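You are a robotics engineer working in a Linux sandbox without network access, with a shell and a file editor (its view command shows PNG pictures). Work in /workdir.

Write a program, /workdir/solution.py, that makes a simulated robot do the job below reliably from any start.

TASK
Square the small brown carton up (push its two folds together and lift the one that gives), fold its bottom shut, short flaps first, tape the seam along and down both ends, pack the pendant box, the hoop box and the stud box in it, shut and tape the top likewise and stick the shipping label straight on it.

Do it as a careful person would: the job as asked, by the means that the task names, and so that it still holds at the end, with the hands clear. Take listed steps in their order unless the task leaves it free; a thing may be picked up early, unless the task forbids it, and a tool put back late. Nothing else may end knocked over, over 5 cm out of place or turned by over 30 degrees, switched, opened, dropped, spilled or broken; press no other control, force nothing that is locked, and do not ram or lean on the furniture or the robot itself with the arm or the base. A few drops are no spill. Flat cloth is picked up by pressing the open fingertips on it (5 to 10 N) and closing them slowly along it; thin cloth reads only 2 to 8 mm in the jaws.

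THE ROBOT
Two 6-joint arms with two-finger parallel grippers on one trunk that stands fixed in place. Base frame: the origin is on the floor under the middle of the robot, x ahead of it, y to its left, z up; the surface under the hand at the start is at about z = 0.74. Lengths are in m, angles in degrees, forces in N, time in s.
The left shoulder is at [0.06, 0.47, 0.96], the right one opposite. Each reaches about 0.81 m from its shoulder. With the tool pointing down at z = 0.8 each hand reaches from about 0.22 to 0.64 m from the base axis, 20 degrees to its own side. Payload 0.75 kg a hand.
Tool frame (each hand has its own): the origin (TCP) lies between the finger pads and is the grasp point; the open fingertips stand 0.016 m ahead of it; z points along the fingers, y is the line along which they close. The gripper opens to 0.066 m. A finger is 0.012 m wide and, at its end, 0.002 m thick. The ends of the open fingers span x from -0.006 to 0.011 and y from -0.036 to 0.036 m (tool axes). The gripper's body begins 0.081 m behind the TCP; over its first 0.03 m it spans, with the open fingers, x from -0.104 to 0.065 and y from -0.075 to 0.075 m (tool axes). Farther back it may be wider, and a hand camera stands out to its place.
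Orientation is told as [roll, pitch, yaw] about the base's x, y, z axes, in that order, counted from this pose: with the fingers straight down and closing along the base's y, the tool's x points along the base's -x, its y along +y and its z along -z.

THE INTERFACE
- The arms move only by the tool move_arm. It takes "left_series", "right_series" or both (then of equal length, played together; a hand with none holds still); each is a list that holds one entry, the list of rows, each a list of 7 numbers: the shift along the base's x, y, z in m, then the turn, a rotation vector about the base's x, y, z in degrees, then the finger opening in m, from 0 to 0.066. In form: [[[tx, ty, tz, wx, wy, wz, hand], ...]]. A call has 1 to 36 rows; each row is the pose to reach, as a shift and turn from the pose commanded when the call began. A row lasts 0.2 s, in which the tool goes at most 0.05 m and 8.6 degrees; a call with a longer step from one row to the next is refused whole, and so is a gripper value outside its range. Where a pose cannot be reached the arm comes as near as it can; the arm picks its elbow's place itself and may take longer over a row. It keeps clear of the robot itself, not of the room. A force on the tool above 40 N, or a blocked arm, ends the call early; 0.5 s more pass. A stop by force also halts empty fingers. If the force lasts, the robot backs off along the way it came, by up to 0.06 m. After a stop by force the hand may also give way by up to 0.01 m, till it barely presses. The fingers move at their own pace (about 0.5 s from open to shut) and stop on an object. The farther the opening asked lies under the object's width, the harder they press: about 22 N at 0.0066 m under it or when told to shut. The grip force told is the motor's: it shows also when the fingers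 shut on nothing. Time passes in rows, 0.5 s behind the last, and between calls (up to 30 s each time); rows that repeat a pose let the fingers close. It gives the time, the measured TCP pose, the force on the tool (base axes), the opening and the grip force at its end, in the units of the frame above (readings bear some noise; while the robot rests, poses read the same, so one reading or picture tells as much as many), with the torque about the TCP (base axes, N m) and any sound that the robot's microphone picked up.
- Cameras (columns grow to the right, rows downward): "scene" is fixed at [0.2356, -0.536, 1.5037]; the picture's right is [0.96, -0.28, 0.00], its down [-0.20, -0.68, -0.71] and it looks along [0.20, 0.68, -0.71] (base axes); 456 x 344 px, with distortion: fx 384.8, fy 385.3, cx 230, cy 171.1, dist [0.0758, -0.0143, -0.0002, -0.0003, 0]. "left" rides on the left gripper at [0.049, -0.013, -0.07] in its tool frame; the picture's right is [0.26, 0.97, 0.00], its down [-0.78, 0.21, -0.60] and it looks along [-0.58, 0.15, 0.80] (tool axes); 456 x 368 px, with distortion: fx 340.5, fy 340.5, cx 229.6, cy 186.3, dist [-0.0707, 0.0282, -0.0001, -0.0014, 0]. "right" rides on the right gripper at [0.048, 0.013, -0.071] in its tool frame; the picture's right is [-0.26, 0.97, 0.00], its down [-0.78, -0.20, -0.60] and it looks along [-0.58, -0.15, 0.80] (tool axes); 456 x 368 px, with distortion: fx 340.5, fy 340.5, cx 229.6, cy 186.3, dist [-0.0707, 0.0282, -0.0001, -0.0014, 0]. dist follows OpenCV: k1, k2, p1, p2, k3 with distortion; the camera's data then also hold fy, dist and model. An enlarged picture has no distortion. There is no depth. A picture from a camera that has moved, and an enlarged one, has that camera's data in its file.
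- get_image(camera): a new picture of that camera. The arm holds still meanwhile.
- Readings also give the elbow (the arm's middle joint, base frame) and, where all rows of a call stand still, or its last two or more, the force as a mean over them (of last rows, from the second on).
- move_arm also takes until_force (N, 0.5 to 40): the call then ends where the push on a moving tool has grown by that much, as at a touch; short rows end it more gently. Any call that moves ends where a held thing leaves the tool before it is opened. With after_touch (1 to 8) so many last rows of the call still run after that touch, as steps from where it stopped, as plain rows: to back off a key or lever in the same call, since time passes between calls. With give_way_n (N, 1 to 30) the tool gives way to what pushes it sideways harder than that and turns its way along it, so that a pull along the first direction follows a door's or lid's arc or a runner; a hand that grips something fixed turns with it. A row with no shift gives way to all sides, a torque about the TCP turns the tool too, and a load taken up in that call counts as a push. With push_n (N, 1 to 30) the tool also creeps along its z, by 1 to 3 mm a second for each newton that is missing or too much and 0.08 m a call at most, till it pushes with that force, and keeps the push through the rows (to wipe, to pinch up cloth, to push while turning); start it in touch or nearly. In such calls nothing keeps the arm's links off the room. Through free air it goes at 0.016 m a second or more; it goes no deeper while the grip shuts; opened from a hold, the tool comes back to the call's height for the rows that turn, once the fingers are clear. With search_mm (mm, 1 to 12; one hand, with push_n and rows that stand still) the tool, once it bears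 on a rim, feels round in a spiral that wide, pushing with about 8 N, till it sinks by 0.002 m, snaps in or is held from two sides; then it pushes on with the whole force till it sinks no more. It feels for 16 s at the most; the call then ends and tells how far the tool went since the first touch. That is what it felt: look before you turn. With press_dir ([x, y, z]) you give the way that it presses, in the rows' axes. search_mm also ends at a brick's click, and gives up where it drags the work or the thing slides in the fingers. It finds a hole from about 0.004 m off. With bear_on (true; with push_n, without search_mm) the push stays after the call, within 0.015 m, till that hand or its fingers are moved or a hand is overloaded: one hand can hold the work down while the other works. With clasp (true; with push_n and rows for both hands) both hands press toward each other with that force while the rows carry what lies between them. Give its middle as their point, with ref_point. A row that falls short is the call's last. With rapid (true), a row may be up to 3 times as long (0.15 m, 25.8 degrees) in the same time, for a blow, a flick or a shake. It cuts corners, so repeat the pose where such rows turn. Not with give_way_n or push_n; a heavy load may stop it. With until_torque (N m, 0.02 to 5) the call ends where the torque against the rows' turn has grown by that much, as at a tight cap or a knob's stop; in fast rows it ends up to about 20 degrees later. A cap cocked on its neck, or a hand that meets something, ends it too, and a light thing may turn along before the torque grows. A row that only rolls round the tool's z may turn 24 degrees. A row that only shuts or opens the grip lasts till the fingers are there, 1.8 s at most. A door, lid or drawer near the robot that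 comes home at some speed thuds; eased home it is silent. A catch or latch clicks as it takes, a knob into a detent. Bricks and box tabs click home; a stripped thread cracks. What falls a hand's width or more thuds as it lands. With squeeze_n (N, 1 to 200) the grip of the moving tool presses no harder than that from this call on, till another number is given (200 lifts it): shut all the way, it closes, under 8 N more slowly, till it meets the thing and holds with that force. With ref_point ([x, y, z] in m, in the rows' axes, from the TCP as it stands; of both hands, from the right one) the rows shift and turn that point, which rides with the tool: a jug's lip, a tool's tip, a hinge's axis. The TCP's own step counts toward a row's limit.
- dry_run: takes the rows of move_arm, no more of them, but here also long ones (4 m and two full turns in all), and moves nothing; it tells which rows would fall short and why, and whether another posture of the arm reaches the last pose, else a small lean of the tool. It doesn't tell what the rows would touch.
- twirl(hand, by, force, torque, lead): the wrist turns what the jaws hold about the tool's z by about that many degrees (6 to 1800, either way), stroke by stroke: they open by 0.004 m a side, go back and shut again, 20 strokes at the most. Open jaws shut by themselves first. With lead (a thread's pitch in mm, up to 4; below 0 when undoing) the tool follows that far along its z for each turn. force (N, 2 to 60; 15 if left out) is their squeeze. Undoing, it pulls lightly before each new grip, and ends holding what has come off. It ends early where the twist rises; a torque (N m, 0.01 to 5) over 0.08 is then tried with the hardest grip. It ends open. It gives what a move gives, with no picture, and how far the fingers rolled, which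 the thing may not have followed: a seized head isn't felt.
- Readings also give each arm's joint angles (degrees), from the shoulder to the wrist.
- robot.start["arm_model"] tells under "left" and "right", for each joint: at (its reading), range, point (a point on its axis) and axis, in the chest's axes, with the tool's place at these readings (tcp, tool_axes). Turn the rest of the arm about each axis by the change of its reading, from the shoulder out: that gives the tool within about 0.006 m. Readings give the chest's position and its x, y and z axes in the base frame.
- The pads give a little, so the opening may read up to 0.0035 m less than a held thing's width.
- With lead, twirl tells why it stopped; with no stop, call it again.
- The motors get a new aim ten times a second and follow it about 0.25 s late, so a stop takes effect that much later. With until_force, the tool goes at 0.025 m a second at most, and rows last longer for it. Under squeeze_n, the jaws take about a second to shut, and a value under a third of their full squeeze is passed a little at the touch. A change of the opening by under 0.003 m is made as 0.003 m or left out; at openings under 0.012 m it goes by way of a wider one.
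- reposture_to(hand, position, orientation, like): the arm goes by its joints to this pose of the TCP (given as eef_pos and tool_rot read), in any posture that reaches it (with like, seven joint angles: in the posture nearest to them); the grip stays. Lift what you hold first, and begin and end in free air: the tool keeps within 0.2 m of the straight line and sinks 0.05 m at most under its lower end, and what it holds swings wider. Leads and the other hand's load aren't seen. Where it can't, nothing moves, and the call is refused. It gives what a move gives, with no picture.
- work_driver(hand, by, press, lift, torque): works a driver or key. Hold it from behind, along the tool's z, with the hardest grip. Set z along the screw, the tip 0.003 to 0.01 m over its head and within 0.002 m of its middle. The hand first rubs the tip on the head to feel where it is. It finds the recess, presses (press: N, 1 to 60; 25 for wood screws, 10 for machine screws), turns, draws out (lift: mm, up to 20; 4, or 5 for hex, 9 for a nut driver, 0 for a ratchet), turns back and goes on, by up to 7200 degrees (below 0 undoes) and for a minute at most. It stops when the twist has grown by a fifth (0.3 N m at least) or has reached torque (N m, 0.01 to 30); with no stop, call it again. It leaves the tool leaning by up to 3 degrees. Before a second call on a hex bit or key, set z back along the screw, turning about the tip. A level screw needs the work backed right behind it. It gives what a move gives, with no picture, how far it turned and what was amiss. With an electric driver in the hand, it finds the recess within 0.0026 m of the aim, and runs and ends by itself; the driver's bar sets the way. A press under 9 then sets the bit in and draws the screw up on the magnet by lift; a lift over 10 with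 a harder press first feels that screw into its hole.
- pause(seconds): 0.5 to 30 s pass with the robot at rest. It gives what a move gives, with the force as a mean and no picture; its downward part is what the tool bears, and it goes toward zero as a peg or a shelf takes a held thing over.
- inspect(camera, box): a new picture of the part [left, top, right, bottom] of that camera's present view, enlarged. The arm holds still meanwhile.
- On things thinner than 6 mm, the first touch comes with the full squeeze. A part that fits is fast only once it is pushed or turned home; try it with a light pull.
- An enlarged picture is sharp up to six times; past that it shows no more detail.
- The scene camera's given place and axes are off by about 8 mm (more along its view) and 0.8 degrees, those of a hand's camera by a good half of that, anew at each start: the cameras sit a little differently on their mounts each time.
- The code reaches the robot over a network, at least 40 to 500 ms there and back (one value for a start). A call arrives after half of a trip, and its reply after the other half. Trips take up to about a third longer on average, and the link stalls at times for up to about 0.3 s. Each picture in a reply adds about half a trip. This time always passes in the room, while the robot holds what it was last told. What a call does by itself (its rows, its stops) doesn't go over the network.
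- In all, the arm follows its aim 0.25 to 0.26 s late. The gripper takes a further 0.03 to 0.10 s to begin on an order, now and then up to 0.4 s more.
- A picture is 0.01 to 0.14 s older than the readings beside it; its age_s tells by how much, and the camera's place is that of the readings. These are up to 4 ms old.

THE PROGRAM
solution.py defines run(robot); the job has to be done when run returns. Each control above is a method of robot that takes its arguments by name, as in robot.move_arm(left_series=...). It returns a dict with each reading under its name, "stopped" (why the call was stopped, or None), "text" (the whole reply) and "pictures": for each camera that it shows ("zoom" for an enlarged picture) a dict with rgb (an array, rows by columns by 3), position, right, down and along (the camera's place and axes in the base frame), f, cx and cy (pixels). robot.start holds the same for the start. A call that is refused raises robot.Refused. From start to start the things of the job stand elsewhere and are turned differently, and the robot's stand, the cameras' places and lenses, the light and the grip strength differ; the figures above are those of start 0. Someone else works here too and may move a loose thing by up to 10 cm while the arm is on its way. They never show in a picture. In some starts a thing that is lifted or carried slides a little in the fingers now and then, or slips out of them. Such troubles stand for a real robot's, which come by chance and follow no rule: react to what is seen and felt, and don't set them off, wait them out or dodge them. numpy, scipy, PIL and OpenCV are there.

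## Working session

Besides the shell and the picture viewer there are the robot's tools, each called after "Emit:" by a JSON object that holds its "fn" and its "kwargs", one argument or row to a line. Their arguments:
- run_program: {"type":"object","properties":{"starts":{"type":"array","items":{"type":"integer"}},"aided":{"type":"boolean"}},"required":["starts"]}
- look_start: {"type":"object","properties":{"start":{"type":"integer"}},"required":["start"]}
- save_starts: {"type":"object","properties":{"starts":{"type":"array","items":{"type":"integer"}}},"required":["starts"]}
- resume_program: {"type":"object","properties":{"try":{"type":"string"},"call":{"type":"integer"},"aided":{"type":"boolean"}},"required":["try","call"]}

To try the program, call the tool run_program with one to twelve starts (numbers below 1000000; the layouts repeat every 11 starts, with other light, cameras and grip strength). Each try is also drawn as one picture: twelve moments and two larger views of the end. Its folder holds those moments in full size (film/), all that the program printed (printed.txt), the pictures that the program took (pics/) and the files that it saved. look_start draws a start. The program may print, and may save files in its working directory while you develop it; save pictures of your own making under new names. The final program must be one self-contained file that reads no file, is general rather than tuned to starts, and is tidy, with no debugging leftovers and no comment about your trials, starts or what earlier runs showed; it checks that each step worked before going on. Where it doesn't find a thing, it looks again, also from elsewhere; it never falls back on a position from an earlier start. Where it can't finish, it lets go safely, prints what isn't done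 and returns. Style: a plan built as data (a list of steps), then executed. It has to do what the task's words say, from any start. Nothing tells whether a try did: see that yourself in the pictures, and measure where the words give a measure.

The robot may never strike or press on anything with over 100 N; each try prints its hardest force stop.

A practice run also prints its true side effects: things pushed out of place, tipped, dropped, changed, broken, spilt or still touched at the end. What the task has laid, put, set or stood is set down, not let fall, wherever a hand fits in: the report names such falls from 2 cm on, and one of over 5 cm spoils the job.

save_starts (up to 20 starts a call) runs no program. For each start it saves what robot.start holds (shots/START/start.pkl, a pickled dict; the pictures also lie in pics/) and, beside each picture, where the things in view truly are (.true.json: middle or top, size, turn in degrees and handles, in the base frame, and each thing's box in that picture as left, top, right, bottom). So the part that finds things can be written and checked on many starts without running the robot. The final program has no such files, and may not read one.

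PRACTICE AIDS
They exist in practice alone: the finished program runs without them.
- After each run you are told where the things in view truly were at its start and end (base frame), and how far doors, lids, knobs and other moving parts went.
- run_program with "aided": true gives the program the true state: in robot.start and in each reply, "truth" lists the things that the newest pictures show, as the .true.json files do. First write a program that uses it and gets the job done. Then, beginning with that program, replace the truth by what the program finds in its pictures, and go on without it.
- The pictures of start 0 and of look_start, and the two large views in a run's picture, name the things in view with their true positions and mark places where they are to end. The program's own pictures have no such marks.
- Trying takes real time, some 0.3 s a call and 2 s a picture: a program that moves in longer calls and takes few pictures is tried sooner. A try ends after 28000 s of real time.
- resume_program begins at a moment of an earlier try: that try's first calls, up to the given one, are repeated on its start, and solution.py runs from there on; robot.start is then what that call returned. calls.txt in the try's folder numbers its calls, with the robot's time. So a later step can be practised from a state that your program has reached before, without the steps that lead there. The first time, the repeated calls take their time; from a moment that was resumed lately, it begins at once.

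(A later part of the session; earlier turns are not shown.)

```bash
cd /workdir && cat src/b_sight.py src/c_fit.py
```

```text
# ---------------------------------------------------------------- cameras

# Standard errors: the scene camera's place and turn, then for each arm its joints and its camera's place and turn.
ERRORS = np.r_[[0.006] * 3, [0.6] * 3, np.tile([.5, .5, .5, 2.5, 2.5, 2.5, .003, .003, .003, .4, .4, .4], 2)]
LID = TABLE + 0.034                             # the boxes' printed lids give the level
WOOD = (0, 0.25, 0.38)                          # lightness, redness and yellowness of the table and the card
LENS = np.array([0.0485, -0.013, -0.0705])      # the left camera in its tool's axes; the right one mirrors it
LENS_AXES = frame([-0.58, 0.15, 0.8], np.array([0.26, 0.97, 0]))


class View:
    """A picture freed of distortion, and the place from which it was taken."""

    def __init__(self, picture, hand=None):
        self.hand, self.q = hand, hand and hand.q_read
        self.focal = np.array([picture['f'], picture.get('fy', picture['f'])])
        self.middle = np.array([picture['cx'], picture['cy']])
        self.told = np.array(picture['position']), frame(picture['along'], np.array(picture['right']))
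        self.rgb = np.ascontiguousarray(picture['rgb'])
        self.size = self.rgb.shape[1::-1]
        if 'dist' in picture:
            matrix = np.r_[np.c_[np.diag(self.focal), self.middle], [UP]]
            maps = cv2.initUndistortRectifyMap(matrix, np.array(picture['dist']), None, matrix, self.size, cv2.CV_32F)
            self.rgb = cv2.remap(self.rgb, *maps, cv2.INTER_CUBIC, borderMode=cv2.BORDER_REPLICATE)

    def place(self, errors):
        """Sets the true place and axes, given the errors of the cameras and joints."""
        eye, axes = self.told
        if self.hand is None:
            self.eye, self.axes = eye + errors[:3], turn(errors[3:6]) @ axes
        else:
            own = errors[6:18] if self.hand.sign > 0 else errors[18:]
            (p, told), (true_p, true) = self.hand.fk(self.q), self.hand.fk(self.q + own[:6])
            self.eye = true_p + true @ (told.T @ (eye - p) + own[6:9])
            self.axes = true @ turn(own[9:]) @ told.T @ axes
        return self

    def project(self, points):
        local = (points - self.eye) @ self.axes
        return local[..., :2] / np.maximum(local[..., 2:], 0.01) * self.focal + self.middle

    def shows(self, pixels, border=3):
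        return np.all((pixels > border) & (pixels < np.subtract(self.size, border + 1)), -1)

    def local_rays(self, pixels):
        flat = (np.asarray(pixels, float) - self.middle) / self.focal
        return unit(np.concatenate([flat, np.ones_like(flat[..., :1])], -1))

    def on_level(self, pixels, z):
        """Where the rays through pixels meet a level plane."""
        rays = self.local_rays(pixels) @ self.axes.T
        return self.eye + rays * ((z - self.eye[2]) / np.minimum(rays[..., 2:], -0.02))

    def pixel_size(self, points):
        return norm(points - self.eye) / self.focal[0]

    def tones(self):
        """Lightness, redness and yellowness, as logarithms so that the light's strength drops out."""
        r, g, b = np.log(cv2.GaussianBlur(self.rgb.astype(np.float32), (0, 0), 0.9) + 10).transpose(2, 0, 1)
        return np.dstack([(r + g + b) / 3, r - g, g - b])

    def slopes(self):
        """The change of the tones along columns and rows, in units of a plain edge."""
        slopes = np.stack([cv2.Sobel(self.tones * np.float32([1, 2, 1.3]), cv2.CV_32F, 1 - k, k) / 8 for k in (0, 1)], 2)
        return slopes / max(0.018, 2.5 * np.median(np.sqrt((slopes ** 2).sum((2, 3)))))

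    def hues(self):
        """The tones set so that the wood has its known hue, which frees them of the camera's colour cast."""
        tones = self.tones[::3, ::3].reshape(-1, 3)
        wooden = (abs(tones[:, 1] - WOOD[1]) < 0.2) & (abs(tones[:, 2] - WOOD[2]) < 0.26) & (tones[:, 0] > 3.9)
        hues = self.tones - (np.median(tones[wooden], 0) - WOOD if wooden.sum() > 200 else (4.7, 0, 0))
        hues[..., 1:] /= np.maximum(norm(hues[..., 1:]) / 0.5, 1)[..., None]
        return hues

    def arms(self):
        """Where the picture is grey and not bright over some width, as the robot is."""
        dull = (norm(self.hues[..., 1:]) < 0.24) & (self.hues[..., 0] < 0.1)
        return cv2.dilate(cv2.morphologyEx(dull.astype(np.uint8), cv2.MORPH_OPEN, np.ones((7, 7))), np.ones((7, 7))) > 0

    def unprinted(self):
        """The same view with fine dark print wiped off."""
        view = copy.copy(self)
        view.rgb = cv2.morphologyEx(self.rgb, cv2.MORPH_CLOSE, cv2.getStructuringElement(cv2.MORPH_ELLIPSE, (9, 9)))
        for name in ('tones', 'slopes', 'hues'):
            view.__dict__.pop(name, None)
        return view

    def cover(self, middles, radii):
        """Counts balls as part of the arms."""
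        for middle, radius in zip(middles, radii):
            if (middle - self.eye) @ self.axes[:, 2] > radius:
                centre, size = self.project(middle).astype(int).tolist(), int(radius / self.pixel_size(middle))
                self.arms = cv2.circle(self.arms.astype(np.uint8), centre, size, 1, -1) > 0

    def at(self, image, pixels):
        column, row = np.clip(np.rint(pixels), 0, np.subtract(self.size, 1)).astype(int).T
        return image[row.T, column.T]


def features(view):
    """Rays to distinct spots of a picture, and their descriptions."""
    grey = cv2.cvtColor(view.rgb, cv2.COLOR_RGB2GRAY)
    bright = cv2.erode(cv2.blur(grey, (9, 9)), np.ones((7, 7))) > 0.45 * np.percentile(grey, 70)
    spots, looks = cv2.SIFT_create(900, contrastThreshold=0.015, enable_precise_upscale=True).detectAndCompute(
        grey, bright.astype(np.uint8))
    if looks is None:
        return np.zeros((0, 3)), np.zeros((0, 128))
    return view.local_rays([spot.pt for spot in spots]), np.sqrt(looks / looks.sum(1, keepdims=True))


def matches(a, b, seen_a, seen_b):
    """The pairs of spots that two views share."""
    if min(len(seen_a[0]), len(seen_b[0])) < 10:
        return np.zeros((0, 2), int)
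    likeness = seen_a[1] @ seen_b[1].T
    second, first = np.sqrt(2.001 - 2 * np.partition(likeness, -2, 1)[:, -2:].T)
    j = likeness.argmax(1)
    i = np.flatnonzero((first < 0.82 * second) & (likeness.argmax(0)[j] == np.arange(len(j))))
    rays_a, rays_b = seen_a[0][i], seen_b[0][j[i]]
    across = np.cross(rays_a @ a.axes.T, rays_b @ b.axes.T)
    near = abs(across @ (b.eye - a.eye)) < 0.06 * norm(across)
    if near.sum() >= 10:
        flat = [rays[near, :2] / rays[near, 2:] for rays in (rays_a, rays_b)]
        agree = cv2.findEssentialMat(*flat, np.eye(3), cv2.RANSAC, 0.99, 0.002, 300)[1]
        if agree is not None and agree.sum() >= 9:
            return np.c_[i, j[i]][near][agree.ravel() > 0]
    return np.zeros((0, 2), int)


def sightings(views):
    """For all spots seen three times or more: the view, the spot's number and the ray."""
    seen = [features(view) for view in views]
    first = np.cumsum([0] + [len(rays) for rays, _ in seen])
    links = np.vstack([matches(views[i], views[j], seen[i], seen[j]) + first[[i, j]]
                       for i, j in itertools.combinations(range(len(views)), 2) if views[i].hand or views[j].hand])
    spot = connected_components(coo_matrix((np.ones(len(links)), links.T), shape=(first[-1],) * 2), False)[1]
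    view = np.repeat(np.arange(len(views)), np.diff(first))
    _, pair, count = np.unique(spot * 1000 + view, return_inverse=True, return_counts=True)
    keep = count[pair] == 1
    keep &= np.bincount(spot, keep)[spot] >= 3
    return view[keep], np.unique(spot[keep], return_inverse=True)[1], np.vstack([rays for rays, _ in seen])[keep]


def adjust(views, errors):
    """Finds the errors with which the rays of all views meet. Also gives the spots and the well matched sightings."""
    view, spot, ray = sightings(views)
    gather = coo_matrix((np.ones(len(spot)), (spot, np.arange(len(spot))))).tocsr()

    def misses(guess, weight):
        for v in views:
            v.place(guess)
        eye, axes = np.array([v.eye for v in views])[view], np.array([v.axes for v in views])[view]
        along = np.einsum('nij,nj->ni', axes, ray)
        across = (np.eye(3) - along[:, :, None] * along[:, None]) * weight[:, None, None]
        points = np.linalg.solve((gather @ across.reshape(-1, 9)).reshape(-1, 3, 3) + 1e-9 * np.eye(3),
                                 (gather @ np.einsum('nij,nj->ni', across, eye))[..., None])[..., 0]
        local = np.einsum('nji,nj->ni', axes, points[spot] - eye)
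        return 340 * (local[:, :2] / np.maximum(local[:, 2:], 0.03) - ray[:, :2] / ray[:, 2:]), points

    def residuals(guess):
        miss, points = misses(guess, weight)
        return np.r_[(miss * np.sqrt(weight)[:, None]).ravel() / scale, (points[lids, 2] - LID) / 0.002]

    weight, lids = np.ones(len(spot)), []
    for round_ in range(18):
        miss, points = misses(errors, weight)
        scale = max(0.7, 1.2 * np.median(norm(miss)))
        weight = (1 + (norm(miss) / scale) ** 2) ** (-1 if round_ < 5 else -2) + 1e-6
        near = (abs(points[:, 2] - LID) < 0.01) & (gather @ (norm(miss) < 1.5) >= 4)
        if round_ >= 10 and near.sum() > 20:
            lids = near & (abs(points[:, 2] - np.median(points[near, 2])) < 0.002)
        now = residuals(errors)
        slope = np.array([(residuals(errors + step / 1000) - now) * 1000 for step in np.diag(ERRORS)])
        errors = errors - ERRORS * np.linalg.solve(slope @ slope.T + np.eye(len(errors)), slope @ now + errors / ERRORS)
    miss, points = misses(errors, weight)
    good = norm(miss) < 1.5
    return errors, points[np.bincount(spot, good) >= 3], np.bincount(view[good], minlength=len(views))


class Eyes:
    """Takes pictures and knows the errors of the cameras and joints."""

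    def __init__(self, bot):
        self.bot, self.errors = bot, np.zeros(len(ERRORS))
        self.whole = self.look()

    def look(self, hand=None):
        camera = hand.side if hand else 'scene'
        return View(self.bot.call('get_image', camera=camera)['pictures'][camera], hand).place(self.errors)

    def zoom(self, point, radius):
        """An enlarged scene picture of what lies round a point, or None if that is out of its sight."""
        middle = self.whole.project(point)
        half = radius * self.whole.focal[0] / norm(point - self.whole.eye) * np.array([1.15, 0.87])
        if not self.whole.shows(middle, -0.3 * half[1]):
            return None
        middle = np.clip(middle, half, self.whole.size - half)
        box = [int(edge) for edge in (*np.maximum(middle - half, 0), *(middle + half))]
        return View(self.bot.call('inspect', camera='scene', box=box)['pictures']['zoom']).place(self.errors)

    def calibrate(self, views):
        self.errors, points, counts = adjust(views, self.errors)
        self.whole.place(self.errors)
        for hand, offset in zip(self.bot.hands, (self.errors[6:12], self.errors[18:24])):
            hand.q, hand.offset = hand.q + offset - hand.offset, offset
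            hand.p, hand.R = hand.fk(hand.q)
        return points, counts


# ---------------------------------------------------------------- fitting shapes to pictures
# A solid is a convex prism: its lower and its upper ring of corners. A shape gives solids for a vector of values.

def prism(outline, low, high):
    return np.array([np.c_[outline, np.full(len(outline), z)] for z in (low, high)])


def slab(x, y, z):
    return prism([(x[0], y[0]), (x[1], y[0]), (x[1], y[1]), (x[0], y[1])], *z)


def drum(centre, radius, z):
    return prism([centre + radius * toward(a)[:2] for a in range(0, 360, 15)], *z)


def placed(solids, origin, axes):
    return [origin + solid @ axes.T for solid in solids]


def corners_of(solids):
    return np.vstack([solid.reshape(-1, 3) for solid in solids])


def faces(solid):
    """The outward normals of the sides and the two ends, and their offsets."""
    low, high = solid
    cap = np.cross(low[1] - low[0], low[2] - low[1])
    normals = unit(np.vstack([np.cross(np.roll(low, -1, 0) - low, high - low), cap, cap]))
    points = np.vstack([low, low[0], high[0]])
    normals *= np.sign(((points - solid.mean((0, 1))) * normals).sum(1))[:, None]
    return normals, (points * normals).sum(1)


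def hidden(solids, eye, points):
    covered = np.zeros(len(points), bool)
    for solid in solids:
        normals, offsets = faces(solid)
        rate = (points - eye) @ normals.T + 1e-12
        meet = (offsets - 0.0002 - normals @ eye) / rate
        covered |= np.where(rate < 0, meet, 0).max(1) < np.where(rate > 0, meet, 1).min(1).clip(max=1)
    return covered


class Edges:
    """Points along the edges of solids that can be seen from a place."""

    def __init__(self, solids, eye, spacing, only=None):
        pairs, first = [], 0
        for number, solid in enumerate(solids):
            ring = np.arange(solid.shape[1])
            normals, offsets = faces(solid)
            facing = (normals @ eye > offsets)[:-2]
            upright = ring if len(ring) == 4 else ring[facing != np.roll(facing, 1)]
            rims = np.c_[ring, np.roll(ring, -1)]
            if only is None or number in only:
                pairs += list(first + np.vstack([rims, rims + len(ring), np.c_[upright, upright + len(ring)]]))
            first += 2 * len(ring)
        corners = corners_of(solids)
        counts = [int(norm(corners[a] - corners[b]) / spacing + 0.75) for a, b in pairs]
        self.ends = np.repeat(pairs, counts, 0).T
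        self.share = np.concatenate([(np.arange(n) + 0.5) / max(n, 1) for n in counts])[:, None]
        self.keep(~hidden(solids, eye, self.points(corners)))

    def keep(self, chosen):
        self.ends, self.share = self.ends[:, chosen], self.share[chosen]

    def points(self, corners):
        return corners[self.ends[0]] * (1 - self.share) + corners[self.ends[1]] * self.share

    def across(self, view, corners):
        """The directions across the edges in a picture."""
        pixels = view.project(corners)
        return unit((pixels[self.ends[1]] - pixels[self.ends[0]] + 1e-9) @ [[0, 1], [-1, 0]])


def contrast(slopes, across):
    """How much of an edge there is across a direction."""
    x, y = across[..., :1], across[..., 1:]
    return norm(slopes[..., 0, :] * x + slopes[..., 1, :] * y) - norm(slopes[..., 1, :] * x - slopes[..., 0, :] * y)


def trace(view, solids, reach, masked, only=None, spacing=0.007):
    """Seeks the picture's edges beside those of the solids. Gives the edge points, their pixels, the directions
    across, how far off (in m) the picture's edges lie, and how plain they are."""
    corners, edges = corners_of(solids), Edges(solids, view.eye, spacing, only)
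    pixels = view.project(edges.points(corners))
    edges.keep(view.shows(pixels) & ~(masked & view.at(view.arms, pixels)))
    points, across = edges.points(corners), edges.across(view, corners)
    pixels, size = view.project(points), view.pixel_size(points)
    if not len(points):
        return edges, pixels, across, size, size
    steps = np.linspace(-1, 1, 21)
    offsets = np.maximum(reach / size, 1.5)[:, None] * steps
    probes = (pixels[:, None] + offsets[..., None] * across[:, None]).astype(np.float32)
    slopes = np.stack([cv2.remap(view.slopes[:, :, k], probes, None, cv2.INTER_LINEAR) for k in (0, 1)], 2)
    strength = contrast(slopes, across[:, None]) * ~(masked & view.at(view.arms, probes))
    peak = (strength >= np.roll(strength, 1, 1)) & (strength > np.roll(strength, -1, 1)) & (abs(steps) < 1)
    plain = np.tanh(strength.clip(0)) * peak
    best = np.arange(len(points)), (plain * (1 - 0.6 * steps ** 2)).argmax(1)
    return edges, pixels, across, offsets[best] * size, plain[best]


def fit(views, shape, values, spread, masked=True, reaches=(0.008, 0.006, 0.004, 0.003, 0.002, 0.002)):
    """Draws the shape's edges onto those of the pictures. The values keep within about their spread of the first."""
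    first = values = np.array(values, float)
    free = np.diag(spread)[np.flatnonzero(spread)]
    for reach in reaches:
        solids, moved = shape(values), np.array([corners_of(shape(values + step / 100)) for step in free])
        matrix, pull = np.eye(len(free)), free @ (first - values) / (free ** 2).sum(1)
        for view in views:
            edges, pixels, across, off, plain = trace(view, solids, reach, masked)
            size = view.pixel_size(edges.points(corners_of(solids)))
            slope = np.array([((view.project(edges.points(c)) - pixels) * across).sum(1) * size * 100 for c in moved])
            weight = plain ** 2 / (1 + (2.5 * off / reach) ** 2) / 0.003 ** 2
            matrix, pull = matrix + slope * weight @ slope.T, pull + slope * weight @ off
        values = values + np.linalg.solve(matrix, pull) @ free
    return values


def agreement(views, solids, masked=True, only=None, reach=0.0015):
    """The share of the solids' visible edges that the pictures show."""
    plain = np.concatenate([trace(view, solids, reach, masked, only)[4] for view in views])
    return plain.sum() / (len(plain) + 5)


def sweep(views, shape, values, reach, turns, step, masked=True, count=3):
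    """Tries a shape, whose first values are x, y and yaw, all over a patch of the table. Gives the best places."""
    line = np.arange(-reach, reach + 1e-6, step)
    shifts = np.array([(x, y, 0) for x in line for y in line], np.float32)
    scores = np.zeros((len(turns), len(shifts)))
    for view in views:
        width = 2 * int(0.6 * step / view.pixel_size(at_height(values, TABLE)) + 0.5) + 1
        maps = np.array([cv2.dilate(np.tanh(contrast(view.slopes, toward(a)[:2]).clip(0) / 1.5) * ~(masked & view.arms),
                                    np.ones((width, width))) for a in range(0, 180, 15)])
        maps = maps - 0.8 * np.array([cv2.blur(m, (5 * width, 5 * width)) for m in maps])
        maps[:, [0, -1]] = maps[:, :, [0, -1]] = 0
        for k, angle in enumerate(turns):
            solids = shape(np.r_[values[:2], values[2] + angle, values[3:]])
            corners, edges = corners_of(solids), Edges(solids, view.eye, 2.5 * step)
            kind = np.rint(heading(edges.across(view, corners).T) / 15).astype(int) % 12
            pixels = view.project(edges.points(corners) + shifts[:, None])
            column, row = np.clip(np.rint(pixels), 0, np.subtract(view.size, 1)).astype(int).transpose(2, 0, 1)
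            scores[k] += maps[kind, row, column].sum(1) / np.sqrt(len(kind))
    found = []
    for _ in range(count):
        k, j = np.unravel_index(scores.argmax(), scores.shape)
        found.append(np.r_[values[:2] + shifts[j, :2], values[2] + turns[k], values[3:]])
        scores[np.ix_(abs(wrap(np.subtract(turns, turns[k]))) < 7, norm(shifts - shifts[j]) < 2.5 * step)] = -np.inf
    return found
```

```bash
cd /workdir && cat src/d_things.py src/e_job.py
```

```text
# ---------------------------------------------------------------- the things of the job

HALF_LONG, HALF_WIDE, CARD = 0.1, 0.075, 0.004      # the carton's inside, and its card
LONG_RIM, SHORT_RIM, FLAP = 0.0457, 0.0418, 0.076   # the hinges' distance from the middle, and the flaps' length
BOX = np.array([0.09, 0.055, 0.034])
LABEL, LABEL_LEVEL = np.array([0.09, 0.06]), TABLE + 0.075
BOX_HUES = {'pendant box': (-0.17, 0.3, -0.4), 'hoop box': (-0.1, -0.49, 0), 'stud box': (0.52, 0.13, 0.21)}
WHITE, RED = (0.6, 0.06, 0.06), (-0.3, 0.49, 0.07)
CELL = 0.005
GRID = np.stack(np.meshgrid(np.arange(0.14, 0.8, CELL), np.arange(-0.75, 0.75, CELL), [0], indexing='ij'), -1)[:, :, 0]

# The tape gun's axes start at its hub: x from the handle to the nose, z up as it lies on the table.
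ROLLER, HANDLE, GUN_LEVEL = np.array([0.1075, -0.06, 0]), np.array([-0.0835, -0.027, 0]), TABLE + 0.029
GUN = [slab((-0.187, -0.0585), (-0.038, -0.016), (-0.015, 0.015)), drum(np.zeros(2), 0.054, (-0.024, 0.024)),
       drum(np.zeros(2), 0.038, (0.024, 0.026)), drum(ROLLER[:2], 0.0125, (-0.024, 0.026))]


def carton_solids(corner, folds, legs):
    """The walls, with those flaps that are not folded yet, and the upper flaps. x runs along the carton and z through it.
    Walls and folds go left, right, near, far."""
    long, wide = HALF_LONG * X, HALF_WIDE * toward(corner)
    walls, flaps = [], []
    for k, (middle, along) in enumerate(((-long, wide), (long, wide), (-wide, long), (wide, long))):
        out = np.cross(unit(along), UP)
        out *= np.sign(out @ middle)
        half, middle, across, rim = norm(along), middle + CARD / 2 * out, (-CARD / 2, CARD / 2), (SHORT_RIM, LONG_RIM)[k // 2]
        height = -rim - FLAP * legs, rim + FLAP * (folds is None)
        walls += placed([slab((-half, half), across, height)], middle, np.c_[unit(along), out, UP])
        if folds is not None:
            flaps += placed([slab((0.002 - half, half - 0.002), across, (0, FLAP))], middle + rim * UP,
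                            np.c_[unit(along), arc(folds[k], out, 1), arc(90 + folds[k], out, 1)])
    return walls + flaps


def likeness(views, points, hue, masked=False):
    """How much the pictures show a hue at each of the points, from 0 to 1."""
    total, seen, leeway = 0, 0, (0.45 if hue[0] > 0 else 0.9, 0.2, 0.2)
    for view in views:
        pixels = view.project(points)
        valid = view.shows(pixels) & ~(masked & view.at(view.arms, pixels))
        total, seen = total + valid * np.exp(-norm((view.at(view.hues, pixels) - hue) / leeway) ** 2), seen + valid
    return total / (seen + 0.3)


def peaks(image, count):
    """The places on the table at which a map stands out from what lies round them."""
    image = cv2.blur(image, (11, 11)) - 1.5 * cv2.blur(image, (35, 35))
    for _ in range(count):
        place = GRID[np.unravel_index(image.argmax(), image.shape)]
        image[norm(GRID - place) < 0.05] = -1
        yield place


class Thing:
    """Something to be found in pictures. Its values begin with x, y and yaw."""
    level, hue, patch = TABLE, None, None   # the height, hue and half size of a plain part round its origin
    radius, stray, masked, enough, sure = 0.09, 0.024, True, 0.4, 0.6
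    spread, turns = [0.01, 0.01, 5], np.arange(0, 180, 6.0)

    def __init__(self, name):
        self.name, self.values = name, np.zeros(len(self.spread))

    @property
    def centre(self):
        return at_height(self.values, self.level)

    @property
    def axes(self):
        return spin(self.values[2])

    def facing(self, views, point):
        """The views that show a point best."""
        views = [view for view in views if view.shows(view.project(point), 15)]
        return sorted(views, key=lambda view: norm(view.project(point) - np.divide(view.size, 2)))[:6]

    def score(self, views, values):
        score = agreement(views, self.shape(values), self.masked)
        if self.hue is not None:
            spots = np.array(list(itertools.product(*np.outer(self.patch, np.linspace(-1, 1, 7)), [0])))
            points = at_height(values, self.level) + spots @ spin(values[2]).T
            score *= min(1, 3.5 * likeness(views, points, self.hue, self.masked).mean())
        return score

    def best(self, views, values, reach, turns, step, count=2):
        views = self.facing(views, at_height(values, self.level))
        fits = [fit(views, self.shape, guess, self.spread, self.masked)
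                for guess in sweep(views, self.shape, values, reach, turns, step, self.masked, count if views else 0)]
        return max([(self.score(views, found), found) for found in fits], key=lambda pair: pair[0], default=(0, values))

    def anywhere(self, views):
        places = peaks(likeness(views, GRID + self.level * UP, self.hue), 4)
        return [self.best(views, place, 0.024, self.turns, 0.004) for place in places]

    def update(self, views, near=True, far=True):
        """Seeks it near where it was, then farther off. Tells whether it was found."""
        results = [self.best(views, self.values, self.stray, np.arange(-9, 10, 3.0), self.stray / 8) if near else (0, self.values)]
        if views and far and results[0][0] < self.sure:
            results += self.anywhere(views)
        self.quality, values = max(results, key=lambda pair: pair[0])
        if self.quality >= self.enough:
            self.values = values
        return self.quality >= self.enough


class Box(Thing):
    level, patch = LID, (0.038, 0.021)

    def __init__(self, name):
        super().__init__(name)
        self.hue = BOX_HUES[name]

    def shape(self, values):
        return placed([slab(*np.outer(BOX, [-0.5, 0.5]))], at_height(values, LID - BOX[2] / 2), spin(values[2]))


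class Label(Thing):
    """The label on its feeder; its yaw points from the free end inward."""
    level, hue, patch, radius, masked, turns = LABEL_LEVEL, WHITE, (0.04, 0.026), 0.11, False, np.arange(-60, 61, 5.0)

    @property
    def tip(self):
        return self.centre - LABEL[0] / 2 * self.axes[:, 0]

    def shape(self, values):
        solids = [slab(*np.outer(LABEL, [-0.5, 0.5]), (-0.0005, 0)),
                  slab((-0.013, 0.095), (-0.0585, 0.0585), (TABLE - LABEL_LEVEL, -0.001))]
        return placed(solids, at_height(values, LABEL_LEVEL), spin(values[2]))

    def update(self, views, near=True, far=True):
        views = [view.unprinted() for view in views]
        found = super().update(views, near, far)
        if found:
            self.values = fit(self.facing(views, self.centre), lambda values: self.shape(values)[:1], self.values, self.spread, self.masked)
        return found


class LaidLabel(Label):
    """As much of the label as lies flat on the carton, from its far end on."""
    level, masked, enough = TABLE + 2 * LONG_RIM + CARD, True, 0.5

    def __init__(self, values, length):
        self.name, self.values, self.length = 'label', values, length

    def shape(self, values):
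        solid = slab(LABEL[0] / 2 - np.array([self.length, 0]), LABEL[1] * np.array([-0.5, 0.5]), (-0.0005, 0))
        return placed([solid], at_height(values, self.level), spin(values[2]))


class Gun(Thing):
    level, hue, patch, radius, turns = GUN_LEVEL + 0.026, RED, (0.024, 0.024), 0.17, np.arange(-180, 180, 5.0)

    def shape(self, values):
        return placed(GUN, at_height(values, GUN_LEVEL), spin(values[2]))


class Blank(Thing):
    """The carton on its side: x, y and yaw of the wall on the table, and the angle at which the next one rises."""
    radius, enough, sure, spread = 0.23, 0.42, 0.6, [0.01, 0.01, 5, 3]

    @property
    def hinge(self):
        """The middle of the right edge of the wall on the table."""
        return self.centre + HALF_LONG * self.axes[:, 0] + CARD / 2 * UP

    def shape(self, values):
        axes = np.c_[toward(values[2]), UP, toward(values[2] - 90)]
        middle = at_height(values, TABLE + CARD) + axes @ (HALF_WIDE * toward(values[3]))
        return placed(carton_solids(values[3], None, True), middle, axes)

    def anywhere(self, views):
        if self.values[3] > 10:
            return [self.best(views, np.r_[self.values[:3], rise], 0.12, np.arange(-12, 13, 4.0), 0.006, 1)
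                    for rise in range(4, 95, 8)]

        def outline(values):
            return placed([slab((-0.177, 0.177), (-0.12, 0.12), (0, 2 * CARD))], at_height(values, TABLE), spin(values[2]))

        patch, results = np.array([0.42, 0.15, TABLE]), []
        for x, y, yaw in sweep(self.facing(views, patch), outline, patch * [1, 1, 0], 0.24, np.arange(0, 180, 3.0), 0.008):
            for way in (yaw, yaw - 180):
                guess = np.r_[[x, y] - HALF_WIDE * toward(way)[:2], way, 2]
                results.append(self.best(views, guess, 0.009, np.arange(-3, 4, 1.5), 0.003, 1))
        return results


class Carton(Thing):
    """The carton on end: x, y and yaw, the angle of its corners, and how far the four upper flaps are folded."""
    radius, stray, enough, sure, spread = 0.17, 0.048, 0.28, 0.45, [0.01, 0.01, 5, 4, 6, 6, 6, 6]
    legs = True     # the lower flaps are still open, and it stands on them

    @property
    def middle(self):
        return at_height(self.values, TABLE + LONG_RIM + (FLAP if self.legs else CARD / 2))

    @property
    def level(self):
        return self.middle[2] + SHORT_RIM

    @property
    def folds(self):
        return self.values[4:]

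    def shape(self, values):
        return placed(carton_solids(values[3], values[4:], self.legs), at_height(values, self.middle[2]), spin(values[2]))

    def anywhere(self, views):
        return [self.best(views, self.values, 0.12, np.arange(-36, 37, 4.0), 0.006, 3)]

    def read_fold(self, views, k, low, high):
        """Finds how far a flap is folded, between two bounds."""
        def shown(angle):
            self.values[4 + k] = angle
            solids = self.shape(self.values)
            return sum((trace(view, solids, 0.0025, True, [4 + k])[4] - 0.3).sum() for view in views)

        self.values = self.values.copy()
        self.values[4 + k] = max(np.arange(low, high + 1, 2.5), key=shown)


def table_edge(wood):
    """How far ahead of the robot the table begins, given a map of where wood shows."""
    profile = np.percentile(wood[:45, 40:200], 70, axis=1)
    return GRID[np.flatnonzero(profile < 0.5 * np.median(profile[-8:])).max(initial=0), 0, 0]


def bare_up_to(wood, near, right, left):
    """How far ahead a strip of the table is bare."""
    x, y = GRID[:, 0, 0], GRID[0, :, 1]
    taken = (cv2.medianBlur(wood.astype(np.float32), 5)[:, (y > right) & (y < left)] < 0.25).sum(1) > 3
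    return x[taken & (x > near)].min(initial=x[-1])


# ---------------------------------------------------------------- looking and reaching

PARK = np.array([0.0, -40, 135, 0, 75, 0])
# Postures from which the hand cameras see the table from many sides.
LOOKS = np.array([[82, -10, 138, -85, 57, -25], [28, 17, 82, 7, 76, -80], [25, 4, 96, 9, 57, -117],
                  [6, 17, 97, -108, -88, -146], [6, -2, 140, 101, 69, 16], [87, 28, 80, 110, -64, 41],
                  [86, 43, 61, 108, -93, 87], [85, -9, 139, 89, -64, 149], [51, 46, 37, 8, 86, 122],
                  [59, 36, 58, -3, 81, 78]], float)
SIGHT = unit([-0.43, 0, 0.89])      # the way in which a hand camera looks past the fingers


class Bench:
    """Knows where the things are, and gets the hands to them."""

    def __init__(self, robot):
        self.bot = Bot(robot)
        self.left, self.right = self.hands = self.bot.hands
        self.eyes = Eyes(self.bot)
        self.boxes = {name: Box(name) for name in BOX_HUES}
        self.label, self.gun, self.blank, self.carton = Label('label'), Gun('tape gun'), Blank('carton'), Carton('carton')

    def park(self, *hands):
        for hand in hands or self.hands:
            if abs(hand.q - PARK).max() > 3:
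                self.bot.move_joints(hand, PARK)

    def survey(self):
        """Looks at the table from many sides, which tells the errors of joints and cameras, and finds all things."""
        blocks = self.bot.blocks
        blocks.update(things=Block((0.6, 0), (0.9, 1.4), TABLE + 0.11), back=Block((0.85, 0), (0.56, 1.4), 1.1))
        for hand in self.hands:
            self.bot.hop(hand, hand.q - [0, 2, 0, 0, 0, 0])
        self.park()
        views = [self.eyes.zoom(np.array([x, y, LID]), 0.17) for x, y in ((.42, -.1), (.42, .15), (.42, .4), (.62, .2))]
        views = [view for view in views if view]
        for hand in self.hands:
            for q in LOOKS:
                self.bot.move_joints(hand, q)
                views.append(self.eyes.look(hand))
            self.park(hand)
        self.eyes.calibrate(views)
        for thing in (*self.boxes.values(), self.label, self.gun, self.blank):
            if not thing.update(views, near=False):
                raise Failed(f'the {thing.name} is not to be seen')
            self.note(thing)
        wood = likeness(views, GRID + TABLE * UP, WOOD, True)
        self.edge = table_edge(wood)
        del blocks['things'], blocks['back']
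        blocks['leaflet'] = Block((bare_up_to(wood, 0.5, 0.25, 0.38) + 0.25, 0.275), (0.4, 0.35), 1.1)
        blocks['display'] = Block((bare_up_to(wood, 0.4, -0.65, -0.3) + 0.2, -0.65), (0.4, 0.6), 1.1)
        blocks['wall'] = Block((0.5, self.gun.values[1] + 0.35), (1, 0.4), 1.6)

    def note(self, thing):
        """Has the arms keep clear of a thing."""
        along, yaw = thing.axes[:, 0], thing.values[2]
        if isinstance(thing, Box):
            block = Block(thing.centre, BOX[:2], LID, yaw)
        elif thing is self.label:
            block = Block(thing.centre + 0.026 * along, (0.142, 0.12), LABEL_LEVEL, yaw)
        elif thing is self.gun:
            middles = thing.centre + np.array([(-0.12, -0.027, 0), (0, 0, 0), (0.08, -0.04, 0)]) @ thing.axes.T
            block = Block(middles, [(0.14, 0.03), (0.112, 0.112), (0.1, 0.08)], thing.level - np.array([0.01, 0, 0]), yaw)
        elif thing is self.blank:
            run, rise = 2 * HALF_WIDE * toward(thing.values[3])[:2]
            block = Block(thing.centre + run / 2 * along, (0.21 + abs(run), 0.24), TABLE + 2 * CARD + rise, yaw)
        else:
            block = Block(thing.centre, (0.208, 0.158), thing.level + 0.008 + FLAP * cos(thing.folds.min()), yaw)
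        self.bot.blocks[thing.name] = block

    def glance(self, thing):
        """Pictures of a thing from all cameras that face it."""
        views = [self.eyes.zoom(thing.centre, thing.radius)]
        for hand in self.hands:
            ray = (thing.centre - hand.pos) @ hand.rot - LENS * [1, hand.sign, 1]
            if 0.1 < norm(ray) < 0.6 and unit(ray) @ (LENS_AXES[:, 2] * [1, hand.sign, 1]) > cos(28):
                views.append(self.eyes.look(hand))
        views = [view for view in views if view]
        for view, hand in itertools.product(views, self.hands):
            middles, radii = hand.balls(hand.q_read + hand.offset)
            view.cover(middles[0, len(GRIPPER):-6], radii[len(GRIPPER):-6])
        return views

    def peer(self, hand, point, aside=0):
        """Holds a hand's camera over a place, if it can."""
        course = heading(point - hand.shoulder)
        for lean, distance, swing in itertools.product((0, 15, -15, 30), (0.28, 0.22), (aside, aside / 2, -20, 20)):
            axes = tilt(course + swing, lean)
            pose = point - axes @ (distance * SIGHT + LENS), axes, OPEN
            q = self.bot.posture_for(hand, [pose], margin=0.03)
            if q is not None and self.bot.apart(hand, q)[0] > 0.05:
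                self.bot.travel(hand, [pose])
                return True
        return False

    def find(self, thing, free=None):
        """Looks where a thing is now. The free hands may move for a better view."""
        free, found = self.hands if free is None else free, thing.update(self.glance(thing))
        for aside in (0, 40, -40) if free else ():
            if found:
                break
            self.park(*free)
            views = [self.eyes.zoom(thing.centre, thing.radius + 0.1)]
            for hand in free:
                if self.peer(hand, thing.centre, aside):
                    views.append(self.eyes.look(hand))
                    self.park(hand)
            found = thing.update([view for view in views if view])
        if not found:
            raise Failed(f'the {thing.name} is not to be seen')
        self.note(thing)

    def choose(self, route, options, ignore=()):
        """The first option, a hand and what else a route takes, with which that hand can go the route."""
        return next((option for option in options if self.bot.posture_for(option[0], route(*option), ignore) is not None), None)

    def approach(self, thing, route, options, ignore=(), free=None):
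        """Brings a hand to the start of a route at a thing and makes sure that the thing is still there."""
        for _ in range(4):
            option = self.choose(route, options, (thing.name, *ignore))
            if option is None:
                break
            hand = option[0]
            self.bot.travel(hand, route(*option), (thing.name, *ignore))
            self.find(thing, free)
            poses = route(*option)
            if norm(poses[0][0] - hand.p) < 0.025 and norm(turn_of(poses[0][1] @ hand.R.T)) < 12:
                self.bot.fly(hand, poses[0])
                return hand, poses
        raise Failed(f'no hand gets at the {thing.name}')

    def drag(self, thing, hands, spot, top, shift, swing=0):
        """Presses the spread fingertips on a spot of a thing and draws it along the table."""
        def route(hand, lean, roll, way):
            axes = tilt(thing.values[2] + way, lean, roll)
            tip = at_height(thing.centre + thing.axes @ spot, top + 0.003)
            return [by_tip(tip + 0.09 * UP + 0.03 * axes[:, 0], axes, OPEN), by_tip(tip, axes), by_tip(tip + shift, spin(swing) @ axes)]

        ways = (0, 180) if thing is self.blank else (90, -90)
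        options = list(itertools.product(hands, (0, 15, 28), (0, 180), ways))
        hand, (_, start, end) = self.approach(thing, route, options, ['table', *self.boxes])
        self.bot.fly(hand, (start[0] + 0.012 * UP,))
        self.bot.go(hand, start, step=0.006)
        self.bot.go(hand, start, start, start, (end[0] + 0.004 * unit(shift + 1e-9), end[1]), step=0.012, swing=3, push_n=7)
        self.bot.shift(hand, 0.05 * UP, step=0.02)
        self.bot.hop(hand, hand.q - [0, 4, 0, 0, 0, 0])
        thing.values = thing.values + np.r_[shift[:2] + ((np.eye(3) - spin(swing)) @ thing.axes @ spot)[:2], swing,
                                            np.zeros(len(thing.values) - 3)]
        self.note(thing)
```

```bash
cd /workdir && cat src/f_boxes.py src/g_erect.py src/g_move.py src/h_close.py
```

```text
# ---------------------------------------------------------------- the boxes

BOX_GRIP = LID - 0.002      # the TCP's height on a box


class Boxes(Bench):
    def holds_box(self, hand):
        return BOX[1] - 0.008 < hand.width < BOX[1] + 0.005

    def take_box(self, hand, pose):
        self.bot.fly(hand, (pose[0] + 0.028 * UP,), step=0.02)
        self.bot.settle({hand: hand.p})
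        self.bot.go(hand, pose, step=0.008)
        self.bot.grip(hand, 0)

    def move_box(self, box, goal, via):
        """Carries a box low over the table and sets it down lengthwise to the robot's side."""
        def route(hand, way, lean, roll, end):
            axes = tilt(box.values[2] + way, lean, roll)
            grip, low = at_height(box.centre, BOX_GRIP), BOX_GRIP + 0.019
            return [(grip + 0.08 * UP + 0.04 * axes[:, 0], axes, OPEN), (grip, axes), (at_height(grip, low), axes),
                    (at_height(via, low), tilt(end, lean, roll)), (at_height(goal, low),), (at_height(goal, BOX_GRIP),)]

        def options(hand):
            return [(hand, way, lean, roll, end) for lean in (0, 15, 28) for roll in (0, 180) for way in (0, 180)
                    for end in (90, -90)]

        ignore = (*self.boxes, 'label', 'carton')
        for _ in range(6):
            if norm(box.centre - at_height(goal, LID)) < 0.02 and abs(wrap(box.values[2] - 90, 180)) < 15:
                return
            beside = box.centre + np.outer([-0.055, 0.055], box.axes[:, 1])
            if self.bot.blocks['label'].distance(beside).min() < 0.005:
                self.drag(box, (self.right, self.left), np.zeros(3), LID, -0.06 * self.label.axes[:, 0])
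                continue
            hand, stop = self.right, goal
            if self.choose(route, options(hand), ignore) is None:
                self.park(self.right)
                hand, stop, kept = self.left, np.array([self.edge + 0.12, 0]), (goal, via)
                goal = via = stop
            _, poses = self.approach(box, route, options(hand), ignore)
            self.take_box(hand, poses[1])
            if self.holds_box(hand):
                height = hand.pos[2]
                self.bot.fly(hand, *poses[2:5], step=0.025)
            if self.holds_box(hand):
                self.bot.go(hand, (at_height(hand.p, height + 0.001),), step=0.005)
                box.values = np.r_[stop, 90]
            self.bot.grip(hand, OPEN)
            self.bot.fly(hand, (hand.p + 0.08 * UP,))
            self.find(box)
            if hand is self.left:
                goal, via = kept
                self.park(hand)
        raise Failed(f'the {box.name} does not get out of the way')

    def clear_boxes(self):
        """Lines the boxes up at the right, to make room for the carton."""
        x = max(self.edge + 0.075, 0.29)
        via = np.array([x, -0.3])
        for y, box in zip((-0.6, -0.49, -0.38), sorted(self.boxes.values(), key=lambda box: norm(box.values[:2] - via))):
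            self.move_box(box, np.array([x, y]), via)
        self.park()


# ---------------------------------------------------------------- squaring the carton up

class Erecting(Bench):
    def slide_blank(self):
        """Draws the flat carton to where both hands reach its folds."""
        blank = self.blank
        place = np.array([min(np.clip(self.edge + 0.115, 0.31, 0.35), self.label.tip[0] - 0.135), 0.02, TABLE])
        for _ in range(8):
            swing, spot, goal = wrap(-90 - blank.values[2]), 0.02 * X, place
            if abs(swing) > 15:
                spot, goal = HALF_WIDE * X, np.array([0.365, 0.21, TABLE])
            shift = goal - blank.centre - blank.axes @ spot
            if abs(swing) < 5 and abs(shift[0]) < 0.012 and abs(shift[1]) < 0.02:
                return
            self.drag(blank, [self.left], spot, TABLE + 0.01, shift, swing)
            self.peer(self.left, blank.centre + 0.05 * blank.axes[:, 0])
            self.find(blank)
        raise Failed('the flat carton does not slide into place')

    def touch_table(self, hand, tip, axes):
        poses = [by_tip(at_height(tip, TABLE + z), axes, 0) for z in (0.08, 0.03, 0.014)]
        self.bot.travel(hand, poses, ['table', 'carton'])
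        self.bot.fly(hand, poses[1])
        self.bot.go(hand, poses[2], step=0.008)
        if not self.bot.touch(hand, -UP, 0.036):
            raise Failed(f'the {hand.side} hand does not feel the table')

    def feel(self, hand, direction, height):
        """Steps along at one height till the hand is held back."""
        for _ in range(14):
            self.bot.shift(hand, 0.005 * direction + 0.7 * (height - hand.pos[2]) * UP)
            if -hand.lag @ direction > 0.005:
                return
        raise Failed('the folds of the carton are not where they were seen')

    def lift_fold(self):
        """Pushes the folds together and lifts the right one, which gives."""
        bot, left, right, blank = self.bot, self.left, self.right, self.blank
        yaw, u = blank.values[2], blank.axes[:, 0]
        self.touch_table(left, blank.centre - 0.12 * u, tilt(yaw, 19, 180))
        self.touch_table(right, blank.centre + 0.27 * u, tilt(yaw + 180, 15))
        height = right.pos[2] + 0.005
        bot.go(right, (at_height(right.p, height),))
        self.feel(right, -u, height)
        hinge = right.pos + TIP * right.R[:, 2] - 0.015 * u - arc(2, u, 2 * HALF_WIDE)

        def at(rise):
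            ease = np.clip((rise - 35) / 30, 0, 1) * (0.009 * u - 0.003 * UP)
            return by_tip(hinge + arc(rise, u, 2 * HALF_WIDE) + ease, tilt(yaw + 180, 15 + rise / 4))

        bot.go(right, *map(at, (10, 20, 30, 40, 50, 60, 70, 77)), step=0.01)
        bot.go(right, *map(at, range(70, 29, -10)), step=0.02)
        bot.fly(right, (right.p + 0.07 * u + 0.02 * UP,))
        blank.values = np.r_[blank.values[:2] - 0.015 * u[:2], yaw, 30]
        self.find(blank, ())

    def overbend(self):
        """Takes the raised fold between the spread fingers and bends it well past square, since it springs back."""
        bot, left, right, blank = self.bot, self.left, self.right, self.blank
        yaw, u = blank.values[2], blank.axes[:, 0]

        def at(rise, up=0.0, lean=20.0):
            axes = tilt(yaw + 180, lean, 90)
            front = axes[:, 1] * -np.sign(axes[:, 1] @ u)
            return by_tip(hinge + arc(rise, u, 2 * HALF_WIDE) + up * UP - OPEN / 2 * front, axes, OPEN)

        hinge = blank.hinge - 0.03 * u + 0.006 * UP
        start = at(18)
        bot.fly(right, (start[0] + 0.03 * u + 0.07 * UP, *start[1:]), (start[0] + 0.04 * UP,))
        bot.go(right, start, step=0.012)
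        self.feel(right, -u, start[0][2])
        hinge = hinge + right.p - start[0]
        bot.go(right, *[at(rise, 0.002) for rise in range(26, 51, 8)], step=0.01)
        heel = left.p + left.R @ [-0.006, 0, TIP]
        bot.go(left, *[by_tip(heel + 0.006 * axes[:, 0], axes) for axes in (tilt(yaw, lean, 180) for lean in (25, 31, 37))], swing=3)
        bot.go(right, at(60, 0.001), at(70, 0, 18), at(80, -0.001, 15), at(87, -0.003, 12), at(90, -0.006, 12), step=0.01)
        bot.shift(left, 0.012 * UP - 0.02 * u, step=0.01)
        bot.fly(left, (left.p - 0.1 * u + 0.04 * UP,), (left.p - 0.15 * u + 0.15 * UP,))
        bot.go(right, *[at(rise, np.interp(rise, [100, 120], [-0.007, 0]), np.interp(rise, [90, 110, 143], [12, 10, 22]))
                        for rise in (100, 110, 120, 130, 137, 143)], step=0.01)
        bot.go(right, *[at(rise, 0.004, 16) for rise in range(132, 91, -10)], step=0.01)
        bot.fly(right, (right.p + 0.04 * u + 0.06 * UP,), (right.p + 0.2 * u + 0.08 * UP,))
        blank.values = np.r_[blank.values[:3], 86]
        self.note(blank)
        self.find(blank)


# ---------------------------------------------------------------- carrying the carton

LIFT = 0.018    # the carton is carried this far over the table


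def rolled(place, angle):
    """A stop for the carton on the table, rolled from its side onto its top flaps (90) or its bottom (-90):
    its middle, its axes (along, bottom to top, across) and the hands' lean toward its top."""
    height = (LONG_RIM + (FLAP if angle > 0 else CARD / 2)) * abs(sin(angle)) + (HALF_WIDE + CARD) * cos(angle)
    return at_height(place, TABLE + height), spin(place[2]) @ turn(-angle * X), np.interp(angle, [-90, 0], [-11, 15])


def carried(stops):
    """From the first of the stops to the last, by way of all of them lifted."""
    return [stops[0], *[(middle + LIFT * UP, *rest) for middle, *rest in stops], stops[-1]]


class Carrying(Bench):
    def at_end(self, hand, stop, gap=HALF_LONG + CARD, offset=0.0, up=0.0):
        middle, axes, lean = stop
        tip = middle + axes @ [-hand.sign * gap, 0.014, offset] + up * UP
        return by_tip(tip, axes @ frame([hand.sign * cos(lean), sin(lean), 0], -Y), OPEN)

    def clasp(self, thing, route, offset=0.0):
        """Clasps the carton by its ends between the spread fingertips of both hands, and takes it along a route."""
        def pose(hand, stop, gap, up=0.0):
            return self.at_end(hand, stop, gap, offset, up)

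        def both(stops, gap, up=0.0, **options):
            self.bot.play({hand: [pose(hand, stop, gap, up) for stop in stops] for hand in self.hands}, **options)

        wall = HALF_LONG + CARD
        for _ in range(4):
            stops = route()
            for hand in self.hands:
                self.bot.travel(hand, [pose(hand, stops[0], wall + 0.06, 0.04), *[pose(hand, stop, wall) for stop in stops]],
                                [thing.name, 'label', 'tape gun'], 0.002)
            self.find(thing)
            if all(norm(pose(hand, route()[0], wall + 0.06, 0.04)[0] - hand.p) < 0.02 for hand in self.hands):
                break
        first, *stops = route()
        both([first], wall + 0.04, free=True)
        both([first], wall + 0.022, free=True, step=0.01)
        both([first], wall - 0.011, free=True, step=0.008)
        tips = [hand.pos + TIP * hand.rot[:, 2] for hand in self.hands]
        gap = (tips[1] - tips[0]) @ first[1][:, 0] / 2
        for hand in self.hands:
            hand.p = pose(hand, first, gap)[0]
        both(stops[:-1], gap, step=0.015, swing=5)
        both(stops[-1:], gap, step=0.004)
        both(stops[-1:], gap + 0.022, step=0.006, free=True)
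        both(stops[-1:], wall + 0.05, 0.03, step=0.012, free=True)

    def work_place(self):
        """Where both hands reach all flaps and the gun can pass: x, y and yaw."""
        return np.array([max(0.4, self.edge + 0.125), 0.145, -104])

    def stand_up(self):
        """Stands the open carton on its top flaps, with its bottom up."""
        blank, place = self.blank, self.work_place()

        def route():
            middle = blank.centre + CARD * UP + arc(blank.values[3], blank.axes[:, 0], HALF_WIDE)
            start = np.array([max(middle[0], 0.335), place[1], -90])
            return carried([(middle, blank.axes, 15), *[rolled(start + (place - start) * angle / 90, angle) for angle in range(0, 91, 10)]])

        self.clasp(blank, route, 0.022)
        self.carton.values = np.r_[place, 90, 0, 0, 0, 0]
        self.find(self.carton)

    def turn_over(self):
        """Turns the carton onto its taped bottom. Its open flaps swing away from the robot, short of the label."""
        carton, (near, far) = self.carton, np.minimum(self.label.tip[0] - np.array([0.155, 0.11]), 0.37)

        def place(angle):
            return np.array([np.interp(angle, [-70, -20], [far, near]), 0.09, -94])

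        self.clasp(carton, lambda: carried([rolled(carton.values, 90), *[rolled(place(angle), angle) for angle in range(90, -91, -10)]]))
        carton.legs, carton.values = False, np.r_[place(-90), 90, 0, 0, 0, 0]
        self.find(carton)

    def shove(self, place):
        """Carries the carton elsewhere while it stands on its flaps, and slides it there once it stands on its bottom."""
        carton = self.carton

        def route():
            stops = [rolled(values, 90 if carton.legs else -90) for values in (carton.values, place)]
            return carried(stops) if carton.legs else [*stops, stops[-1]]

        self.clasp(carton, route)
        carton.values = np.r_[place, carton.values[3:]]
        self.find(carton)

    def keep_at(self, place, leeway):
        for slack in (1, 1, 1.5, 2):
            if np.all(abs(self.carton.values[:3] - place) < slack * np.array(leeway)):
                return
            self.shove(place)
        raise Failed('the carton does not get into place')

    def place_for_folding(self):
        self.keep_at(self.work_place(), [0.02, 0.025, 7])

    def place_for_taping(self):
        self.keep_at(self.work_place() + [-0.005, -0.04, 3], [0.02, 0.018, 6])

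    def place_for_packing(self):
        self.keep_at(np.array([np.clip(self.label.tip[0] - 0.11, self.edge + 0.07, 0.37), -0.02, -90]), [0.02, 0.02, 7])


# ---------------------------------------------------------------- folding the flaps

# A level finger bears on a short flap's edge and takes it in: inward and up from the hinge, and the hand's lean.
SHORT_FOLD = [(-0.02, 0.11, 88), (0.015, 0.1, 88), (0.015, 0.082, 88), (0.055, 0.069, 88), (0.072, 0.055, 88),
              (0.078, 0.038, 82), (0.07, 0.018, 74), (0.055, 0.002, 66), (0.05, -0.002, 60)]


def flank(point, course, lean, opening, back=0.0):
    """The pose that lays the fingers' lower side on a point, so far back from their tips."""
    axes = tilt(course, lean, 180)
    return by_tip(point + (0.006 + 0.123 * back) * axes[:, 0] + back * axes[:, 2], axes, opening)


class Folding(Bench):
    def on_carton(self, u, n, z):
        """A point given along, across and above the middle of the carton's rim."""
        return self.carton.centre + self.carton.axes @ [u, n, z]

    def watch(self, *folds):
        """Looks how the carton has shifted under the hands, which stay where they are.
        The folds are told as they should be, followed by two bounds where they are to be read."""
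        carton, views = self.carton, self.glance(self.carton)
        carton.values = np.r_[carton.values[:4], [np.ravel(fold)[0] for fold in folds]]
        carton.update(views, far=False)
        for k, fold in enumerate(folds):
            if np.ndim(fold):
                carton.read_fold(views, k, *fold[1:])
        self.note(carton)

    def at_short_flap(self, hand, inward, up, lean):
        course = self.carton.values[2] + 90 - 90 * hand.sign
        return flank(self.on_carton(hand.sign * (inward - HALF_LONG - CARD / 2), 0, up), course, lean, 0.04)

    def fold_short_flaps(self):
        """Presses both short flaps down at once, so that their pushes cancel."""
        bot = self.bot
        for hand in self.hands:
            bot.travel(hand, [self.at_short_flap(hand, *stop) for stop in SHORT_FOLD], ['carton', 'label'])
        self.find(self.carton, ())
        paths = {hand: [self.at_short_flap(hand, *stop) for stop in SHORT_FOLD] for hand in self.hands}
        bot.play({hand: path[:2] for hand, path in paths.items()}, free=True, step=0.012)
        bot.play({hand: path[2:] for hand, path in paths.items()}, step=0.006, swing=3)
        bot.settle({hand: hand.p for hand in self.hands})

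    def hold_short_flaps(self):
        """The left hand takes over both short flaps from above, which frees the right one."""
        bot, left, right = self.bot, self.left, self.right

        def holding(fold, up=0.0, across=0.048):
            n = self.carton.axes[:, 1]
            return by_tip(self.on_carton(0.067 * (sin(fold) - 1), across, 0.067 * cos(fold) + up + 0.002), frame(0.2 * n - UP, -n), OPEN)

        bot.go(left, self.at_short_flap(left, 0.045, 0.025, 66), self.at_short_flap(left, 0.03, 0.05, 70), step=0.012)
        bot.fly(left, self.at_short_flap(left, 0, 0.11, 70))
        self.watch(45, 90, 0, 0)
        path = [holding(50, 0.06, 0.03), holding(50, 0.012), *map(holding, (50, 60, 75, 95))]
        bot.travel(left, path, ['carton'])
        bot.fly(left, path[1])
        bot.go(left, *path[2:], step=0.005)
        bot.go(right, self.at_short_flap(right, 0.04, 0.02, 66), self.at_short_flap(right, 0, 0.05, 70), step=0.012)
        bot.fly(right, self.at_short_flap(right, -0.05, 0.09, 75))
        self.watch(92, 92, 0, 0)

    def fold_long_flaps(self):
        """Folds the near long flap over the short ones, then the far one. Let go, they keep the short ones down."""
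        bot, left, right, hinge = self.bot, self.left, self.right, HALF_WIDE + CARD / 2

        def near(fold, lean, up=0.0, back=0.0):
            edge = self.on_carton(0.05, FLAP * sin(fold) - hinge - back, CARD + FLAP * cos(fold) + up)
            return flank(edge, self.carton.values[2] + 120, lean, 0, 0.018)

        def far(fold, off=0.007, up=0.0):
            n, radius = self.carton.axes[:, 1], np.interp(fold, [0, 40], [0.06, 0.055])
            tip = self.on_carton(-0.045, hinge, CARD + up) + arc(90 - fold, -n, radius) + arc(180 - fold, -n, off)
            return by_tip(tip, frame(0.55 * n - UP, -n), OPEN)

        def route(hand, lean):
            return [near(0, lean, 0.03, 0.04), near(0, lean, 0.02, 0.01), near(0, lean, 0.003, 0.01), near(22, lean, -0.004),
                    near(42, lean, -0.005), near(58, min(lean, 82), -0.003), near(75, min(lean, 73)), near(92, 64), near(92, 64)]

        _, lean = self.choose(route, [(right, lean) for lean in (88, 82, 76, 70)], ['carton']) or (right, 66)
        path = route(right, lean)
        bot.travel(right, path, ['carton'])
        bot.fly(right, path[1])
        bot.go(right, *path[2:5], step=0.008)
        self.watch(92, 92, (30, 0, 50), 0)
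        if self.carton.folds[2] < 15:
            raise Failed('the near long flap is stuck')
        bot.fly(left, (left.p + 0.105 * UP - 0.02 * self.carton.axes[:, 1],))
        bot.track(right, path[5:], step=0.008, swing=3)
        self.watch(92, 92, 88, 0)
        bot.fly(left, far(0, 0.04, 0.03))
        bot.fly(left, far(0, 0.04))
        bot.track(left, [far(0, 0.025), far(20, 0.012), far(40), far(60, 0.005), far(78, 0.003)], 0.008, step=0.008)
        bot.go(left, far(70), far(50), far(35), far(35, 0.01, 0.05), step=0.015)
        bot.go(right, near(70, min(lean, 73)), near(50, min(lean, 80)), near(35, lean), near(35, lean, 0.02), step=0.015)
        bot.fly(right, near(35, lean, 0.05, 0.06))
        self.park()
        self.watch(88, 88, (50, 20, 70), (36, 10, 70))
```

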